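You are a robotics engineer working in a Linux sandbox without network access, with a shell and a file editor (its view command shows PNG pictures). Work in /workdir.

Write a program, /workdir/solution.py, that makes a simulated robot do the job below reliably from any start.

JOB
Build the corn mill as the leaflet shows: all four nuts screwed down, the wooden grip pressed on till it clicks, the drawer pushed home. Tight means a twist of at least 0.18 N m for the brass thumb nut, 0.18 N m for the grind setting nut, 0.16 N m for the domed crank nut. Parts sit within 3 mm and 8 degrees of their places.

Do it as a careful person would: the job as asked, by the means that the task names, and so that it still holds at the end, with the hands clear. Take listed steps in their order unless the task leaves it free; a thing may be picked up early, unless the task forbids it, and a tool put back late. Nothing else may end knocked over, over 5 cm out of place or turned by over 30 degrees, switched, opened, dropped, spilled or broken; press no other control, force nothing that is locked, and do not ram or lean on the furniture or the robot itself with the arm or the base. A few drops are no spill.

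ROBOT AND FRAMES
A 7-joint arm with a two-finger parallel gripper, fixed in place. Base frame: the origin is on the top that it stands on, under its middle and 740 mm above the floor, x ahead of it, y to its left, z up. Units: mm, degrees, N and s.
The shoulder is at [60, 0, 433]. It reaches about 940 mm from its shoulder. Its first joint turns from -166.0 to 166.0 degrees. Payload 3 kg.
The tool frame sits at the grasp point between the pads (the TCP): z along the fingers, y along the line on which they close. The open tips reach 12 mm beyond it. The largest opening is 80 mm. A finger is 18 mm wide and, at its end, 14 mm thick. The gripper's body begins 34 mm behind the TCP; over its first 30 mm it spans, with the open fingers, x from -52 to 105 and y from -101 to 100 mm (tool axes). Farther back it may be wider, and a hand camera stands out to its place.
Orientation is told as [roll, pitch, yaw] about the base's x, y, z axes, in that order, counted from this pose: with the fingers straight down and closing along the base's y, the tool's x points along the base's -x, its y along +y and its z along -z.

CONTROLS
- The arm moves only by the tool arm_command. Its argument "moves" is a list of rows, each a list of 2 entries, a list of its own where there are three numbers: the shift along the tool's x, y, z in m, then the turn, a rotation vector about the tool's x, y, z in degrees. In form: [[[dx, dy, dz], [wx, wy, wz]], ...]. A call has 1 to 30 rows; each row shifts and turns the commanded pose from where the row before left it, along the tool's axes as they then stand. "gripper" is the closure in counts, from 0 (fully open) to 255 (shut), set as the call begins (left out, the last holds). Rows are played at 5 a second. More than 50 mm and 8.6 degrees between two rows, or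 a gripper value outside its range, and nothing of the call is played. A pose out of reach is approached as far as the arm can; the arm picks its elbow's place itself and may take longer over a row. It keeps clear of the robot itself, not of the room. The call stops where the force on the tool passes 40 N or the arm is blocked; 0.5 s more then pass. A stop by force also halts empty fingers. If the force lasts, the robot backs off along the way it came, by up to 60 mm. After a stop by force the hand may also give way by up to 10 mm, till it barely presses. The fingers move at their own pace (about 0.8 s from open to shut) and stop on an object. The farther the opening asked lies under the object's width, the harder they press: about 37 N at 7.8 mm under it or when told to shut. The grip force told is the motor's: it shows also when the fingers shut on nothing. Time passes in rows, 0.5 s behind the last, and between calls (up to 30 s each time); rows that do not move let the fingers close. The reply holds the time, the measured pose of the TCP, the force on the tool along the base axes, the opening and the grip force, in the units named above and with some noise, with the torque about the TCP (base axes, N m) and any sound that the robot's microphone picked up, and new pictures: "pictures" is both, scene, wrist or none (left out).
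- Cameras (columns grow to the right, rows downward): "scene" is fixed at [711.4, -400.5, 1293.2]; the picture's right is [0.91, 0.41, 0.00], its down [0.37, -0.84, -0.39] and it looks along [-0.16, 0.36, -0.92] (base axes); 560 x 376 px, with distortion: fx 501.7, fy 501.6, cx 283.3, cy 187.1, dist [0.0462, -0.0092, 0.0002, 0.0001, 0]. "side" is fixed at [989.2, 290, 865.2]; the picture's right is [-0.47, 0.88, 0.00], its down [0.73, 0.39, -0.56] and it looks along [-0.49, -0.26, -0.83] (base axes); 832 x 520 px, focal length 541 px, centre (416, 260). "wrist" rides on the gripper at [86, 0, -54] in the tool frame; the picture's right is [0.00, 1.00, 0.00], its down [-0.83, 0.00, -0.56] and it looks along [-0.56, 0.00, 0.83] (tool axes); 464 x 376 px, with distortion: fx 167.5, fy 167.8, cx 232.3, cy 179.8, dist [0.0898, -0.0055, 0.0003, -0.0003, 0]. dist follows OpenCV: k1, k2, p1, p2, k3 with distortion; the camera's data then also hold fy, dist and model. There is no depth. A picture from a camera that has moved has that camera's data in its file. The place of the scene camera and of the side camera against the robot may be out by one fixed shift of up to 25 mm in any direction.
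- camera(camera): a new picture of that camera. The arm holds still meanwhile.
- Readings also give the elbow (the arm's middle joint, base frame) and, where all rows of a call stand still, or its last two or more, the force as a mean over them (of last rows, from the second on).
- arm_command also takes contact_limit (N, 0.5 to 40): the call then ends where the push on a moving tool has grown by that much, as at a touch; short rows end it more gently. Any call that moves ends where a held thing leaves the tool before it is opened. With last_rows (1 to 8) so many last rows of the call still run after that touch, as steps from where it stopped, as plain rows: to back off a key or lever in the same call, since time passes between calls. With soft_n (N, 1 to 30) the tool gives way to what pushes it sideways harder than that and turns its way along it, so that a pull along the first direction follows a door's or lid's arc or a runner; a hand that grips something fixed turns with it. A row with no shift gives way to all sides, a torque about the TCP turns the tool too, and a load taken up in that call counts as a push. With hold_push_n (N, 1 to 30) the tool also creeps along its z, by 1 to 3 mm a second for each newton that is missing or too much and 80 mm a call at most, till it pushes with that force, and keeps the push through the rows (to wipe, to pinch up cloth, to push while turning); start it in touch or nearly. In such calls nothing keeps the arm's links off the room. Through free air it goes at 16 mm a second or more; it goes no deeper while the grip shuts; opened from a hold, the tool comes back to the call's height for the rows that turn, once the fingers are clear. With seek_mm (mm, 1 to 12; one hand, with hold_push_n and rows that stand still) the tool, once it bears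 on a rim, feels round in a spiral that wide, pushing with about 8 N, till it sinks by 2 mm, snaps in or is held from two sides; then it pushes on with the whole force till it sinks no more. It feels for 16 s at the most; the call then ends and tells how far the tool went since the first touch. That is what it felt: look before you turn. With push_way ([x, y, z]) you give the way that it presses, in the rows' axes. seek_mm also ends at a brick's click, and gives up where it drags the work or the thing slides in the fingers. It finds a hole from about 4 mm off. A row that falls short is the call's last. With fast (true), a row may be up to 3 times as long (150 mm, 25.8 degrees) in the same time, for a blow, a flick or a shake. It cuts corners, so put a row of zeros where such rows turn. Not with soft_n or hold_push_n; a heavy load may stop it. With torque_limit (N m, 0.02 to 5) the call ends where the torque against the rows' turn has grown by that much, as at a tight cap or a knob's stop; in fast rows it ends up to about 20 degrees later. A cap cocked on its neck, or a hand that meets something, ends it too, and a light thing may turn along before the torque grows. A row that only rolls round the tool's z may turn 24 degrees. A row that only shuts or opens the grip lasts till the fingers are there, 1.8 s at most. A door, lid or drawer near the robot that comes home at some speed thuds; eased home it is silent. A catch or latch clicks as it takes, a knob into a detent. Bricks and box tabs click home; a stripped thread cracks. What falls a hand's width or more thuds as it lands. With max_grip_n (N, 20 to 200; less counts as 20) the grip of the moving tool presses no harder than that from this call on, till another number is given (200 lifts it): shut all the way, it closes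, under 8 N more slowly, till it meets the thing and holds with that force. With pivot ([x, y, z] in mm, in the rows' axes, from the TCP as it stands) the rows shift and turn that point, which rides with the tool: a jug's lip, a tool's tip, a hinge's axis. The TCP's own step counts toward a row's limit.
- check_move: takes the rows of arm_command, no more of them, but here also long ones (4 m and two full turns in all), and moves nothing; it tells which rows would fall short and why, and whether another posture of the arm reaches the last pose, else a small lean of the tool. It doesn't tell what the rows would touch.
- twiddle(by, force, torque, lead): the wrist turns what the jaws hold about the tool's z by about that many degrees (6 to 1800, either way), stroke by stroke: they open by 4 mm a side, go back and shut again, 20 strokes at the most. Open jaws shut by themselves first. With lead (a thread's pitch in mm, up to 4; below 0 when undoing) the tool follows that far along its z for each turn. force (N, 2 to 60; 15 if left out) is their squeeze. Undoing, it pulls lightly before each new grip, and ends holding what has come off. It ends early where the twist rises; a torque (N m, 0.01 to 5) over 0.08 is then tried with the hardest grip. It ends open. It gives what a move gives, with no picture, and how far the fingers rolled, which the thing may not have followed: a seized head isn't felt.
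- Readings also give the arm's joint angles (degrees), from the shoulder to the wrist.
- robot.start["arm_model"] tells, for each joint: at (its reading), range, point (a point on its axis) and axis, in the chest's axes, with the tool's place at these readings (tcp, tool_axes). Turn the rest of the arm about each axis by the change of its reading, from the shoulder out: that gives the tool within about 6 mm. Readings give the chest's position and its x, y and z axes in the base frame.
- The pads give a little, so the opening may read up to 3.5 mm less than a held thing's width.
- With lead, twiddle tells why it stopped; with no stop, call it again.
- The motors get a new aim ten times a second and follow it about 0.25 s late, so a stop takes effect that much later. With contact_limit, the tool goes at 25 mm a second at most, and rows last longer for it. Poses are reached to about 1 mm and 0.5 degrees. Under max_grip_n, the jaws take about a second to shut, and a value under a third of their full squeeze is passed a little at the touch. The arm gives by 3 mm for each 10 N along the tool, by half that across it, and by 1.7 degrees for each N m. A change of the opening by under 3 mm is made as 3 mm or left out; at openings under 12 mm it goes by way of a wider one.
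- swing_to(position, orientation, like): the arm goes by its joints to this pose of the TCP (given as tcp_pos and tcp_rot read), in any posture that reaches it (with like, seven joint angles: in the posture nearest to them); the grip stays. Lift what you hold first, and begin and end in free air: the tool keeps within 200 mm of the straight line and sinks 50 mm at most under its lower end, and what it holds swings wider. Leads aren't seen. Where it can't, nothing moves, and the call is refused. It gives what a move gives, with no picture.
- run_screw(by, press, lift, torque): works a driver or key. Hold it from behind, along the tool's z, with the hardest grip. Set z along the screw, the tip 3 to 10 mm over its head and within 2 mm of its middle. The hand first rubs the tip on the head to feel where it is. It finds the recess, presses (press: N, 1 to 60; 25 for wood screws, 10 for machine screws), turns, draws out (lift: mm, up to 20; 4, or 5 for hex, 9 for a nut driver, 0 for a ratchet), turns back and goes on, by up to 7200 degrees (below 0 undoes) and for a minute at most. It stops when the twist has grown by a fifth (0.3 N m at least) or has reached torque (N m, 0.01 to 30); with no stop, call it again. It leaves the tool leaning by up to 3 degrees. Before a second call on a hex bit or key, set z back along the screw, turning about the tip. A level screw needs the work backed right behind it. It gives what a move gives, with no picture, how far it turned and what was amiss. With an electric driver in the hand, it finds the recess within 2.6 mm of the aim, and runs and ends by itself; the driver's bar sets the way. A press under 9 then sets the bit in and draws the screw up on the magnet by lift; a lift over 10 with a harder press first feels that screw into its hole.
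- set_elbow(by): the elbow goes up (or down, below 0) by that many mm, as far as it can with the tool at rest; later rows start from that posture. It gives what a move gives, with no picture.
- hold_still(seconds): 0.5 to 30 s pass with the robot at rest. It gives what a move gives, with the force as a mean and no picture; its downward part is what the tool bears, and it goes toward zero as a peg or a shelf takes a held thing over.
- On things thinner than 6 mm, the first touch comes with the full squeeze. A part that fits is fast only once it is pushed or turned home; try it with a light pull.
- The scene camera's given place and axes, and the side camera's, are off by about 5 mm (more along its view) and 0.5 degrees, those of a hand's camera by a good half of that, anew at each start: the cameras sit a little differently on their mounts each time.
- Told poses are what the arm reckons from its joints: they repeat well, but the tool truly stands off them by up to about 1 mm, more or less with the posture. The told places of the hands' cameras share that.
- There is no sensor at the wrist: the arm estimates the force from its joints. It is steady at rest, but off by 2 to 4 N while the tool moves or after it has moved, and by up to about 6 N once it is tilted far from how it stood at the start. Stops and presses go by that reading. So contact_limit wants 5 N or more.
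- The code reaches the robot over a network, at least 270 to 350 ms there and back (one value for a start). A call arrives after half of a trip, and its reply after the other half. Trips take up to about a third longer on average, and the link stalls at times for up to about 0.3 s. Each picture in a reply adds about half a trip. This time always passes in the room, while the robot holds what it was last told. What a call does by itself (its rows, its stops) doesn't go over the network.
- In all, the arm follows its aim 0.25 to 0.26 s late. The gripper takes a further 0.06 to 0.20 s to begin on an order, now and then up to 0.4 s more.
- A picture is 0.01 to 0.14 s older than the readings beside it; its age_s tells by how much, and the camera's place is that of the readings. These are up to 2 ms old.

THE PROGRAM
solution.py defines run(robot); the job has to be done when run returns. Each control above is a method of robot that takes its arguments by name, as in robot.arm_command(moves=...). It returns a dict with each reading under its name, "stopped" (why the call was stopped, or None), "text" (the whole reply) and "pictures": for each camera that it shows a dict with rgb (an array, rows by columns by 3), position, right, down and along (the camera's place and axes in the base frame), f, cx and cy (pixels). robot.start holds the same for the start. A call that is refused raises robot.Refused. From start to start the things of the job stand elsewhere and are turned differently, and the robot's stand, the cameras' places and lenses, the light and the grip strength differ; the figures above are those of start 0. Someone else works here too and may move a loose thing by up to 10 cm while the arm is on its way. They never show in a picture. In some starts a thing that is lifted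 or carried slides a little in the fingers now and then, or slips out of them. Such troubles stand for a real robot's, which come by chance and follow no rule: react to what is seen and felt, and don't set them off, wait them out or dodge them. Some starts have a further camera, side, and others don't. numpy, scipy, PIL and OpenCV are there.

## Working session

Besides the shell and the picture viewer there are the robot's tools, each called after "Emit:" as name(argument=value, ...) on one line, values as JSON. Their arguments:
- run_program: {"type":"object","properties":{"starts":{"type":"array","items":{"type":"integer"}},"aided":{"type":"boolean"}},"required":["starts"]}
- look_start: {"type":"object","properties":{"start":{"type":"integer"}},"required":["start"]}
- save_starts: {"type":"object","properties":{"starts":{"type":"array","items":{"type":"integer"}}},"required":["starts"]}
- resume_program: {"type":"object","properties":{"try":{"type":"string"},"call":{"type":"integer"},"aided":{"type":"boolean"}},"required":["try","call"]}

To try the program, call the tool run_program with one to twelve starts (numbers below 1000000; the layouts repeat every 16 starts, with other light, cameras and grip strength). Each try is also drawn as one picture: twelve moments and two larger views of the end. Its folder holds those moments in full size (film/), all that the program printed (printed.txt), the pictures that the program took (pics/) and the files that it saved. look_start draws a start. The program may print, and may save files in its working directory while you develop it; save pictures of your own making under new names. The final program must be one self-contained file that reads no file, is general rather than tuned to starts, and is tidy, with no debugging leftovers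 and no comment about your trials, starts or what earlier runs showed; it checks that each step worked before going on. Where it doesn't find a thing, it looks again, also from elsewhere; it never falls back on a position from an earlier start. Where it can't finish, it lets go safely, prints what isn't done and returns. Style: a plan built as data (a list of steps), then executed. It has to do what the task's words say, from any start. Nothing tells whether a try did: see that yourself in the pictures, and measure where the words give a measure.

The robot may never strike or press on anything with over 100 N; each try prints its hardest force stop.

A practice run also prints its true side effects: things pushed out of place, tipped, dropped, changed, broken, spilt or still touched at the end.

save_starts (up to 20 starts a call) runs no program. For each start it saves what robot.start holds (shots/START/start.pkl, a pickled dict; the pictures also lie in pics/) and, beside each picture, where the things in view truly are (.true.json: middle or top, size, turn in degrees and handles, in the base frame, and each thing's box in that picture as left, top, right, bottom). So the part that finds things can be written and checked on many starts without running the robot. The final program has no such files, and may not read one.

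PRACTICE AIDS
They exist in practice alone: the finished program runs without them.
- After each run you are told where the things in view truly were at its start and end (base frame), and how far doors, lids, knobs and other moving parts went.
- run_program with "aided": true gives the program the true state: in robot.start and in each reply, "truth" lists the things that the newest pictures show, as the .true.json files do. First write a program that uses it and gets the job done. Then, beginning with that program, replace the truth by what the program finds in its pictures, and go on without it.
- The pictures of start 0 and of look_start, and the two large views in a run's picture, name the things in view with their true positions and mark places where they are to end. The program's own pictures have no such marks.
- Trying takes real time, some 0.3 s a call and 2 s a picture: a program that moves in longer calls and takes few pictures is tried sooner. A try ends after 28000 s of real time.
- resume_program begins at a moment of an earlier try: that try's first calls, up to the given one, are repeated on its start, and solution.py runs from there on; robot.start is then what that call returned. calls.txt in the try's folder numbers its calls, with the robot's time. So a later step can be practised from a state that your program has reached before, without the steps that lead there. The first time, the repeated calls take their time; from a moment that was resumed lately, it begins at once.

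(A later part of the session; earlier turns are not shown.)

```bash
cd /workdir && ls -la . src dev runs | head -150 && wc -l src/*.py
```

```text
.:
total 96
drwxr-xr-x  8 agent agent  4096 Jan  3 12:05 .
drwxr-xr-x 22 root  root   4096 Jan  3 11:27 ..
drwxr-xr-x  2 agent agent  4096 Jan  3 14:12 dev
drwxr-xr-x  2 agent agent  4096 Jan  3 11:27 pics
drwxr-xr-x 38 agent agent  4096 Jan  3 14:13 runs
drwxr-xr-x 18 agent agent  4096 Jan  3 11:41 shots
-rw-r--r--  1 agent agent 59855 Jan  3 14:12 solution.py
drwxr-xr-x  2 agent agent  4096 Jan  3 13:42 src
drwxr-xr-x  3 agent agent  4096 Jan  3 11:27 start0

dev:
total 7000
drwxr-xr-x 2 agent agent    4096 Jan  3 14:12 .
drwxr-xr-x 8 agent agent    4096 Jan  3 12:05 ..
-rw-r--r-- 1 agent agent     184 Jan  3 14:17 a.txt
-rw-r--r-- 1 agent agent     180 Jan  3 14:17 b.txt
-rw-r--r-- 1 agent agent    1184 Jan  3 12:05 body5.pkl
-rw-r--r-- 1 agent agent    4010 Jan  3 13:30 cal010.pkl
-rw-r--r-- 1 agent agent     566 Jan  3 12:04 crop.py
-rw-r--r-- 1 agent agent    4446 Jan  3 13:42 dbg.py
-rw-r--r-- 1 agent agent    2170 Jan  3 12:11 exp.py
-rw-r--r-- 1 agent agent    1600 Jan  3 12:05 fit_body.py
-rw-r--r-- 1 agent agent    3294 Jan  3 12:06 fit_parts.py
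-rw-r--r-- 1 agent agent    2504 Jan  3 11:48 lib0.py
-rw-r--r-- 1 agent agent     975 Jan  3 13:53 lv.py
-rw-r--r-- 1 agent agent    1096 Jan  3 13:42 mk.py
-rw-r--r-- 1 agent agent     662 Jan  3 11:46 mont.py
-rw-r--r-- 1 agent agent    1172 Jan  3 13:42 off.py
-rw-r--r-- 1 agent agent 3989820 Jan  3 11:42 ov.png
-rw-r--r-- 1 agent agent     879 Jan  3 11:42 ov.py
-rw-r--r-- 1 agent agent     334 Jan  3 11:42 ov2.py
-rw-r--r-- 1 agent agent    1182 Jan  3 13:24 p1.py
-rw-r--r-- 1 agent agent    3194 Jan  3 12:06 parts5.pkl
-rw-r--r-- 1 agent agent    1194 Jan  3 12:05 r1.py
-rw-r--r-- 1 agent agent 1430118 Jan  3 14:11 t.png
-rw-r--r-- 1 agent agent     746 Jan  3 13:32 t1.py
-rw-r--r-- 1 agent agent 1589993 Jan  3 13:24 t2.png
-rw-r--r-- 1 agent agent    1755 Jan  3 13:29 t2.py
-rw-r--r-- 1 agent agent     949 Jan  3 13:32 t3.py
-rw-r--r-- 1 agent agent    1157 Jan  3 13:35 t4.py
-rw-r--r-- 1 agent agent    1130 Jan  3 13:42 t5.py
-rw-r--r-- 1 agent agent     827 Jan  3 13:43 t6.py
-rw-r--r-- 1 agent agent     792 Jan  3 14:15 t7.py
-rw-r--r-- 1 agent agent     429 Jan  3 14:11 t8.py
-rw-r--r-- 1 agent agent     855 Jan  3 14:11 t9.py
-rw-r--r-- 1 agent agent     672 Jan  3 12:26 tagm.py
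-rw-r--r-- 1 agent agent    5132 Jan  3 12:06 util.py
-rw-r--r-- 1 agent agent     858 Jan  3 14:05 x1.py
-rw-r--r-- 1 agent agent     866 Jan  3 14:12 x2.py

runs:
total 152
drwxr-xr-x 38 agent agent 4096 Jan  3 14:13 .
drwxr-xr-x  8 agent agent 4096 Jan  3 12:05 ..
drwxr-xr-x  3 agent agent 4096 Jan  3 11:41 002_start1
drwxr-xr-x  4 agent agent 4096 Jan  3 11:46 003_start5
drwxr-xr-x  4 agent agent 4096 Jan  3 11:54 004_start5
drwxr-xr-x  4 agent agent 4096 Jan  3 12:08 005_start0
drwxr-xr-x  4 agent agent 4096 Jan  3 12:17 006_start4
drwxr-xr-x  4 agent agent 4096 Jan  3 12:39 007_start4
drwxr-xr-x  4 agent agent 4096 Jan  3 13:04 008_start4
drwxr-xr-x  4 agent agent 4096 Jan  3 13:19 009_start4
drwxr-xr-x  4 agent agent 4096 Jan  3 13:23 010_start0
drwxr-xr-x  4 agent agent 4096 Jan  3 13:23 010_start1
drwxr-xr-x  4 agent agent 4096 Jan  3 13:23 010_start10
drwxr-xr-x  4 agent agent 4096 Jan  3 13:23 010_start11
drwxr-xr-x  4 agent agent 4096 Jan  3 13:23 010_start12
drwxr-xr-x  4 agent agent 4096 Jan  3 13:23 010_start14
drwxr-xr-x  4 agent agent 4096 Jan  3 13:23 010_start15
drwxr-xr-x  4 agent agent 4096 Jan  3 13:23 010_start2
drwxr-xr-x  4 agent agent 4096 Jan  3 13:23 010_start3
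drwxr-xr-x  4 agent agent 4096 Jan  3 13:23 010_start5
drwxr-xr-x  4 agent agent 4096 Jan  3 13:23 010_start7
drwxr-xr-x  4 agent agent 4096 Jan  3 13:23 010_start9
drwxr-xr-x  4 agent agent 4096 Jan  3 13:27 011_start15
drwxr-xr-x  4 agent agent 4096 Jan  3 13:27 011_start4
drwxr-xr-x  4 agent agent 4096 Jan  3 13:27 011_start8
drwxr-xr-x  4 agent agent 4096 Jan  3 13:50 012_start0
drwxr-xr-x  4 agent agent 4096 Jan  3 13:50 012_start1
drwxr-xr-x  4 agent agent 4096 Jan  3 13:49 012_start12
drwxr-xr-x  4 agent agent 4096 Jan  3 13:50 012_start15
drwxr-xr-x  4 agent agent 4096 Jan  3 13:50 012_start2
drwxr-xr-x  4 agent agent 4096 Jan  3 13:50 012_start5
drwxr-xr-x  4 agent agent 4096 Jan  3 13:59 013_start0
drwxr-xr-x  4 agent agent 4096 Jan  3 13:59 013_start1
drwxr-xr-x  4 agent agent 4096 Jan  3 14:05 013_start15
drwxr-xr-x  4 agent agent 4096 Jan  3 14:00 013_start2
drwxr-xr-x  4 agent agent 4096 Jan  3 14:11 014_start5
drwxr-xr-x  4 agent agent 4096 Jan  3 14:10 014_start7
drwxr-xr-x  4 agent agent 4096 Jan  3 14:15 015_start15

src:
total 84
drwxr-xr-x 2 agent agent  4096 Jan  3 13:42 .
drwxr-xr-x 8 agent agent  4096 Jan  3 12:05 ..
-rw-r--r-- 1 agent agent 13018 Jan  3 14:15 a_core.py
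-rw-r--r-- 1 agent agent  1084 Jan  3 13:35 b_hand.py
-rw-r--r-- 1 agent agent  4924 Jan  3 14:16 c_shapes.py
-rw-r--r-- 1 agent agent  2308 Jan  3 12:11 d_fit.py
-rw-r--r-- 1 agent agent  6084 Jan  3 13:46 d_gfind.py
-rw-r--r-- 1 agent agent  6476 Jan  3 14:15 e_arm.py
-rw-r--r-- 1 agent agent  7946 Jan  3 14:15 f_bench.py
-rw-r--r-- 1 agent agent  2028 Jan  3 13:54 g_hold.py
-rw-r--r-- 1 agent agent 12447 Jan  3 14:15 h_steps.py
  283 src/a_core.py
   25 src/b_hand.py
   98 src/c_shapes.py
   42 src/d_fit.py
  106 src/d_gfind.py
  167 src/e_arm.py
  157 src/f_bench.py
   51 src/g_hold.py
  265 src/h_steps.py
 1194 total
```

```bash
cd /workdir && cat src/a_core.py src/b_hand.py src/c_shapes.py
```

```text
from collections.abc import Callable
from dataclasses import dataclass
from functools import cache, cached_property

import cv2
import numpy as np
from scipy import fft
from scipy.optimize import linear_sum_assignment
from scipy.spatial import ConvexHull
from scipy.spatial.transform import Rotation

# ---------------------------------------------------------------- poses (4 x 4 matrices, mm and degrees)

UP = np.array([0.0, 0.0, 1.0])
DOWN = np.diag([-1.0, 1.0, -1.0, 1.0])


def pose(x=0.0, y=0.0, z=0.0, yaw=0.0, pitch=0.0, roll=0.0):
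    matrix = np.eye(4)
    matrix[:3, :3] = Rotation.from_euler("xyz", [roll, pitch, yaw], degrees=True).as_matrix()
    matrix[:3, 3] = x, y, z
    return matrix


def twist(vector):
    """The pose of a shift (first three numbers) and a rotation vector (last three)."""
    matrix = np.eye(4)
    matrix[:3, :3] = Rotation.from_rotvec(vector[3:], degrees=True).as_matrix()
    matrix[:3, 3] = vector[:3]
    return matrix


def untwist(matrix):
    return np.r_[matrix[:3, 3], Rotation.from_matrix(matrix[:3, :3]).as_rotvec(degrees=True)]


def inverse(matrix):
    return np.linalg.inv(matrix)


def apply(matrix, points):
    return np.asarray(points, float) @ matrix[:3, :3].T + matrix[:3, 3]


def heading(matrix):
    return np.degrees(np.arctan2(matrix[1, 0], matrix[0, 0]))


def lean(matrix):
    return np.degrees(np.arccos(np.clip(matrix[2, 2], -1, 1)))


def wrap(angle, period=360.0):
    return (angle + period / 2) % period - period / 2


def unit(vector):
    return vector / (np.linalg.norm(vector, axis=-1, keepdims=True) + 1e-9)


# ---------------------------------------------------------------- outline models

def rectangle(x0, x1, y0, y1):
    return [(x0, y0), (x1, y0), (x1, y1), (x0, y1)]


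def regular(sides, radius, phase=0.0, at=(0.0, 0.0)):
    angles = np.radians(phase + np.arange(sides) * 360.0 / sides)
    return np.c_[np.cos(angles), np.sin(angles)] * radius + at


class Shape:
    """A thing's creases and round flanks, with the convex solids that can hide them."""

    def __init__(self, spacing=2.0):
        self.spacing = spacing
        self.points, self.tangents = np.zeros((0, 3)), np.zeros((0, 3))
        self.flanks, self.balls, self.solids, self.hulls = [], [], [], []

    def add(self, points, tangents):
        self.points = np.vstack([self.points, points])
        self.tangents = np.vstack([self.tangents, np.broadcast_to(tangents, np.shape(points))])
        return self

    def shares(self, length):
        count = max(2, int(length / self.spacing + 0.37))
        return ((np.arange(count) + 0.5) / count)[:, None]

    def line(self, a, b):
        a, b = np.array(a, float), np.array(b, float)
        return self.add(a + self.shares(np.linalg.norm(b - a)) * (b - a), unit(b - a))

    def loop(self, corners, z):
        for a, b in zip(corners, np.roll(corners, -1, axis=0)):
            self.line((*a, z), (*b, z))
        return self

    def circle(self, radius, z, at=(0.0, 0.0)):
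        angle = 2 * np.pi * self.shares(max(2 * np.pi * radius, 12 * self.spacing))
        cos, sin = np.cos(angle), np.sin(angle)
        return self.add(np.c_[at[0] + radius * cos, at[1] + radius * sin, 0 * cos + z], np.c_[-sin, cos, 0 * cos])

    def solid(self, corners):
        hull = ConvexHull(corners)
        self.hulls.append(hull)
        self.solids.append(hull.equations[np.unique(hull.equations.round(4), axis=0, return_index=True)[1]])
        return self

    @cached_property
    def corners(self):
        return np.vstack([hull.points for hull in self.hulls])

    @cached_property
    def cloud(self):
        """Points spread over the solids' faces."""
        points = []
        for a, b, c in (hull.points[face] for hull in self.hulls for face in hull.simplices):
            count = int(np.linalg.norm([a - b, b - c, c - a], axis=1).max() / (2 * self.spacing)) + 1
            u, v = np.array(np.triu_indices(count + 1))[..., None] / count
            points.append(a + u * (b - a) + (1 - v) * (c - a))
        points = np.vstack(points)
        return points[np.unique(np.round(points / self.spacing), axis=0, return_index=True)[1]]

    def way_out(self, points, direction, margin):
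        """How far the solids, grown by the margin, must go in that direction to leave the points behind."""
        way = 0.0
        for planes in self.solids:
            rate = 1e-9 - planes[:, :3] @ direction
            bounds = (margin - planes[:, 3] - points @ planes[:, :3].T) / rate
            enter, leave = bounds[:, rate < 0].max(axis=1), bounds[:, rate > 0].min(axis=1)
            way = leave[leave > enter].max(initial=way)
        return way

    def block(self, corners, z0, z1):
        return self.solid([(*corner, z) for corner in corners for z in (z0, z1)])

    def prism(self, corners, z0, z1):
        for corner in corners:
            self.line((*corner, z0), (*corner, z1))
        return self.loop(corners, z0).loop(corners, z1).block(corners, z0, z1)

    def lathe(self, profile, at=(0.0, 0.0), rims=(0, -1)):
        """A turned form, from (radius, z) pairs going up; rims lists the pairs that show as creases."""
        for (r0, z0), (r1, z1) in zip(profile, profile[1:]):
            self.flanks.append((at, r0, z0, r1, z1))
            self.solid([(*c, z) for r, z in ((r0, z0), (r1, z1)) for c in regular(14, r, 0, at)])
        for index in rims:
            self.circle(*profile[index], at)
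        return self

    def ball(self, radius, z):
        self.balls.append((np.array([0.0, 0.0, z]), radius))
        rings = [(radius * np.cos(angle), z + radius * np.sin(angle)) for angle in np.radians([-70, -35, 0, 35, 70])]
        return self.solid([(*corner, height) for r, height in rings for corner in regular(10, r)])

    def edges(self, eye):
        """The creases, and the contours of flanks and balls as seen from the eye."""
        points, tangents = [self.points], [self.tangents]
        for centre, radius in self.balls:
            sight, share = unit(eye - centre), radius / np.linalg.norm(eye - centre)
            across = unit(np.cross(sight, (0.01, 0.02, 1.0)))
            angle = 2 * np.pi * self.shares(2 * np.pi * radius)
            spokes = np.cos(angle) * across + np.sin(angle) * np.cross(sight, across)
            points.append(centre + radius * (share * sight + np.sqrt(max(1 - share ** 2, 0)) * spokes))
            tangents.append(np.cross(sight, spokes))
        for at, r0, z0, r1, z1 in self.flanks:
            towards = eye[:2] - at
            cosine = (r0 + (r1 - r0) * (eye[2] - z0) / (z1 - z0)) / (np.linalg.norm(towards) + 1e-9)
            for side in (-1, 1) if abs(cosine) < 0.97 else ():
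                angle = np.arctan2(towards[1], towards[0]) + side * np.arccos(cosine)
                a, b = (np.array([at[0] + r * np.cos(angle), at[1] + r * np.sin(angle), z])
                        for r, z in ((r0, z0), (r1, z1)))
                points.append(a + self.shares(np.hypot(r1 - r0, z1 - z0)) * (b - a))
                tangents.append(np.broadcast_to(unit(b - a), points[-1].shape))
        return np.vstack(points), np.vstack(tangents)

    def hides(self, points, eye, margin=-0.25):
        """Which of the points lie behind one of the solids, grown by the margin."""
        hidden = np.zeros(len(points), bool)
        for planes in self.solids:
            start = points @ planes[:, :3].T + planes[:, 3] - margin
            end = eye @ planes[:, :3].T + planes[:, 3] - margin
            crossing = start / np.where(np.abs(start - end) < 1e-9, 1e-9, start - end)
            enter = np.where(start > 0, np.where(end > 0, 2.0, crossing), 0.0).max(axis=1)
            leave = np.where((start <= 0) & (end > 0), crossing, 1.0).min(axis=1)
            hidden |= enter < leave
        return hidden


# ---------------------------------------------------------------- pictures

class View:
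    """A picture with its camera; a hand camera's view also knows where the tool stood."""

    def __init__(self, picture, tool=None, opening=None):
        self.rgb = np.asarray(picture["rgb"])
        self.image = cv2.GaussianBlur(self.rgb.astype(np.float32), (0, 0), 0.6)
        axes = np.array([picture["right"], picture["down"], picture["along"]], float).T
        self.told = np.eye(4)
        self.told[:3, :3] = Rotation.from_matrix(axes).as_matrix()
        self.told[:3, 3] = picture["position"]
        self.focal = np.array([picture["f"], picture.get("fy", picture["f"])])
        self.centre = np.array([picture["cx"], picture["cy"]])
        self.dist = np.array(picture.get("dist", np.zeros(5)), float)
        self.tool, self.opening = tool, opening
        self.camera = self.told
        self.clear = np.ones(self.rgb.shape[:2], np.float32)
        darkest = self.image.min(axis=2)
        white = self.image[darkest >= np.percentile(darkest, 85)].mean(axis=0)
        self.tint = np.float32(np.log((self.image + 10) / (white + 10)) @ [[1, 0, 0], [-1, -1, 1], [0, 1, 0]])

    def correct(self, mount):
        self.camera = self.told @ mount
        return self

    def pixels(self, local):
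        """The pixels of points given in the camera's own axes."""
        depth = np.maximum(local[..., 2], 1.0)
        x, y = np.clip(local[..., 0] / depth, -2, 2), np.clip(local[..., 1] / depth, -2, 2)
        k1, k2, p1, p2, k3 = self.dist
        r2 = x * x + y * y
        gain = 1 + r2 * (k1 + r2 * (k2 + r2 * k3))
        bent = np.stack([x * gain + 2 * p1 * x * y + p2 * (r2 + 2 * x * x),
                         y * gain + p1 * (r2 + 2 * y * y) + 2 * p2 * x * y], axis=-1)
        return bent * self.focal + self.centre

    def project(self, points):
        return self.pixels(apply(inverse(self.camera), points))

    def inside(self, pixels, border=3):
        height, width = self.rgb.shape[:2]
        return ((pixels >= border) & (pixels <= (width - 1 - border, height - 1 - border))).all(axis=-1)

    def sample(self, pixels, image=None):
        pixels = pixels.astype(np.float32)
        return cv2.remap(self.image if image is None else image, pixels[..., 0], pixels[..., 1],
                         cv2.INTER_CUBIC, borderMode=cv2.BORDER_REPLICATE)

    def covers(self, others):
        """The things that may stand in the line of sight: the given ones, and the hand."""
        hand_parts = () if self.tool is None else (PALM_COVER, fingers(round(self.opening)))
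        return [*others, *((shape, self.tool) for shape in hand_parts)]

    def mask(self, others=()):
        """Notes which pixels show neither the hand nor one of the others."""
        height, width = self.rgb.shape[:2]
        pixels = np.dstack(np.meshgrid(np.arange(2.0, width, 4), np.arange(2.0, height, 4)))
        rays = cv2.undistortPoints(((pixels - self.centre) / self.focal).reshape(-1, 1, 2), np.eye(3), self.dist)
        far = apply(self.camera, 2000 * np.c_[rays[:, 0], np.ones(len(rays))])
        hidden = np.zeros(len(far), bool)
        for other, there in self.covers(others):
            hidden |= other.hides(apply(inverse(there), far), apply(inverse(there), self.camera[:3, 3]), 2.0)
        self.clear = cv2.resize(np.float32(~hidden).reshape(pixels.shape[:2]), (width, height))
        return self

    def outline(self, shape, place, others=()):
        """The shape's visible edge points (in its own axes), their pixels and their normals."""
        eye = self.camera[:3, 3]
        own_eye = apply(inverse(place), eye)
        points, tangents = shape.edges(own_eye)
        world = apply(place, points)
        pixels = self.project(world)
        along = self.project(apply(place, points + 0.5 * tangents)) - pixels
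        keep = self.inside(pixels) & ~shape.hides(points, own_eye)
        keep &= (world - eye) @ self.camera[:3, 2] > 20
        for other, there in self.covers(others):
            back = inverse(there)
            keep &= ~other.hides(apply(back, world), apply(back, eye), 0.8)
        return np.flatnonzero(keep), points[keep], pixels[keep], unit(along[keep]) @ [[0, 1], [-1, 0]]

    def find_edges(self, pixels, normals, reach):
        """How far along each normal the nearest clear edge lies, and how clear it is (0 to 1)."""
        steps = np.arange(-np.ceil(2 * reach) - 2, np.ceil(2 * reach) + 2.5) / 2
        profile = self.sample(pixels[:, None] + steps[:, None] * normals[:, None])
        slope = np.linalg.norm(profile[:, 2:] - profile[:, :-2], axis=2)
        before, middle, after = slope[:, :-2], slope[:, 1:-1], slope[:, 2:]
        peaks = (middle >= before) & (middle > after)
        merit = peaks * np.sqrt(middle) * np.exp(-(steps[2:-2] / reach) ** 2)
        rows, best = np.arange(len(pixels)), merit.argmax(axis=1)
        before, middle, after = before[rows, best], middle[rows, best], after[rows, best]
        offset = steps[2:-2][best] + 0.25 * (before - after) / np.minimum(before - 2 * middle + after, -1e-6)
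        found = peaks[rows, best]
        return np.where(found, offset, 0.0), found * middle ** 2 / (middle ** 2 + 8.0 ** 2)


# ---------------------------------------------------------------- the hand, in the tool's axes

@cache
def fingers(opening):
    shape = Shape()
    for side in (-1, 1):
        def level(z, inner, outer, half):
            return [(x, side * (opening / 2 + y), z) for x in (-half, half) for y in (inner, outer)]
        shape.solid(level(12.5, -0.5, 14.5, 9.5) + level(-10, -0.5, 18, 9.5))
        shape.solid(level(-6, 2, 18, 9.5) + level(-40, 6, 28, 11))
    return shape


def palm_shape():
    """The gripper's body with the box on its one side, the camera on its other, and the wrist."""
    bar = [(17, 96, -33.5), (19, 101, -55), (24, 103, -80), (32, 103, -100), (32, 103, -130)]
    shape = Shape().solid([(sx * x, sy * y, z) for x, y, z in bar for sx in (-1, 1) for sy in (-1, 1)])
    shape.block(rectangle(-53, -20, -25, 25), -100, -41).block(rectangle(75, 107, -20, 20), -100, -48)
    return shape.block(rectangle(20, 90, -18, 18), -110, -70).block(regular(8, 62), -280, -110)


PALM = palm_shape()
PALM_COVER = Shape().block(rectangle(-32, 32, -104, 104), -90, -37)


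# ---------------------------------------------------------------- the kit

BOARD, STUD_X, CRANK_LENGTH = 8.0, 83.1, 104.5


def body_shape():
    """Origin on the table under the spindle; the drawer's opening faces -y."""
    shape = Shape(3.0)
    shape.prism(rectangle(-98.3, 98.3, -65.9, 65.9), 74.5, 80)
    shape.prism(rectangle(-99.8, 99.8, -84.8, 75.1), 0, 11)
    shape.prism(rectangle(-80.7, 80.7, -65, 65), 12, 74.5)
    slot = [(-45.4, -65, 12), (-45.4, -65, 58), (45.4, -65, 58), (45.4, -65, 12)]
    for a, b in zip(slot, slot[1:]):
        shape.line(a, b)
    shape.spacing = 1.5
    shape.lathe([(39.3, 80), (39.3, 91.5)]).loop(regular(6, 32.0, 30), 91.5)
    for x in (-STUD_X, STUD_X):
        shape.lathe([(12.9, 80), (10, 87), (10, 103.6)], (x, 0)).lathe([(2.5, 103.6), (2.5, 125)], (x, 0), (-1,))
    shape.lathe([(4.9, 82), (4.9, 167)], rims=(-1,)).prism(regular(4, 5.0, 45), 167, 176.5)
    return shape.lathe([(2.9, 176.5), (2.9, 191.5)], rims=(-1,))


def drawer_shape():
    """Origin under the middle of the front panel's inner face; the box runs along +y."""
    shape = Shape(2.5).prism(rectangle(-43.6, 43.6, 0, 116), 0, 43).loop(rectangle(-38.9, 38.9, 0, 110.5), 43)
    return shape.prism(rectangle(-49, 49, -8, 0), 0, 44.5)


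def ring_shape():
    shape = Shape(2.0).loop(regular(6, 30, 30), 0.5).loop(regular(6, 29.2, 30), 23.7).circle(19.8, 23.7)
    for corner in regular(6, 30, 30):
        shape.line((*corner, 1), (*corner, 23))
    return shape.block(regular(6, 30, 30), 0.5, 23)


def hopper_shape():
    shape = Shape(2.0).lathe([(22, 5.5), (45.8, 28.4), (45.8, 41.8)], rims=(1, 2)).circle(43.4, 41.8)
    for side in (-1, 1):
        shape.prism(rectangle(side * 31, side * 96, -11.9, 11.9), 0, 4.5).circle(3.6, 4.5, (side * STUD_X, 0))
    return shape


def crank_shape():
    """Origin under the square hole; the arm runs along +x."""
    shape = Shape(1.5).lathe([(12.7, 0), (12.7, 11.5)]).loop(regular(4, 5.1, 45), 11.5)
    shape.prism(rectangle(11, CRANK_LENGTH - 8, -6.9, 6.9), 1.2, 9.6)
    end = (CRANK_LENGTH, 0)
    return shape.lathe([(11, 1), (11, 9.6)], end).lathe([(4, 9.6), (4, 27)], end, (-1,))


def leaflet_shape():
    """Origin under the middle of the lower edge; the sheet leans back towards +y."""
    shape = Shape(6.0).solid([(x, y, z) for x in (-210, 210) for y, z in ((0, 0), (0, 4), (150, 264), (195, 0))])
    for side in (-210, 210):
        shape.line((side, 0, 4), (side, 150, 264))
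    return shape.line((-210, 0, 4), (210, 0, 4)).line((-200, 50, 90.7), (200, 50, 90.7))


def spots(radius, z):
    return [(*corner, z) for corner in regular(8, radius, 10)]


@dataclass(frozen=True, eq=False)
class Kind:
    """What a part looks like. The tint is log red/green, log blue/green and log green/white, at the probes."""
    name: str
    shape: Shape
    probes: list
    tint: tuple
    tint_spread: tuple = (0.06, 0.07, 0.3)
    period: float = 0.0  # the turn after which it looks the same; 0 for a round part
    rests: tuple = (BOARD, 0.0)  # the heights at which it may stand


BODY = Kind("body", body_shape(), [(x, y, 80) for x in (-60, -45, 45, 60) for y in (-50, -25, 25, 50)],
            (-0.1, -0.02, -1.05), (0.07, 0.07, 0.45), 360, (0.0,))
LEAFLET = Kind("leaflet", leaflet_shape(), [(x, y, 4 + 1.73 * y) for x in range(-200, 201, 25) for y in (5, 12)],
               (0, 0, -0.15), (0.07, 0.07, 0.35), 360, (0.0,))
DRAWER = Kind("drawer", drawer_shape(), [(x, y, 30) for x in (-30, 0, 30) for y in (15, 45, 75, 100)],
              (0.26, -0.37, -0.9), (0.08, 0.12, 0.35), 360)
SPRING = Kind("spring", Shape(1.5).lathe([(8.1, 0), (8.1, 15)]), spots(5, 8), (0.01, 0, -0.65), (0.06, 0.07, 0.4))
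RING = Kind("ring burr", ring_shape(), spots(23, 20), (0, 0.01, -0.7), (0.06, 0.07, 0.5), 60)
CONE = Kind("cone burr", Shape(1.5).lathe([(16.6, 0), (9.1, 23), (9.1, 54)]).circle(5.3, 54),
            spots(7, 12) + spots(6, 35), (0.03, -0.01, -0.8))
HOPPER = Kind("hopper", hopper_shape(), spots(36, 28) + [(x, 0, 4) for x in (-70, -60, 60, 70)],
              (1.05, -0.09, -1.45), (0.3, 0.15, 0.5), 180, (14.0, BOARD, 0.0))
THUMB_NUT = Kind("thumb nut", Shape(1.5).lathe([(12.1, 0), (12.1, 16.2)]).circle(3.1, 16.2), spots(8, 12),
                 (0.21, -0.8, -0.8), (0.12, 0.25, 0.9))
GRIND_NUT = Kind("grind nut", Shape(1.5).lathe([(20.2, 0), (20.2, 15.2)]).circle(5, 15.2), spots(13, 12),
                 (0.02, 0.04, -1.4), (0.07, 0.08, 0.4))
CRANK = Kind("crank", crank_shape(), [(x, 0, 7) for x in range(15, 100, 10)],
             (-0.05, 0, -0.9), (0.07, 0.07, 0.4), 360, (18.0, BOARD, 0.0))
DOMED_NUT = Kind("domed nut", Shape(1.5).circle(11.9, 0).block(regular(14, 11.9), 0, 6).ball(9.8, 15.1), spots(4, 15),
                 (0.02, -0.02, -0.45))
GRIP = Kind("wooden grip", Shape(1.5).lathe([(8.7, 0), (8.5, 8), (13.2, 19)], rims=(0,)).ball(14.2, 24.5),
            spots(7, 24), (0.24, -0.37, -0.5), (0.06, 0.11, 0.35))
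```

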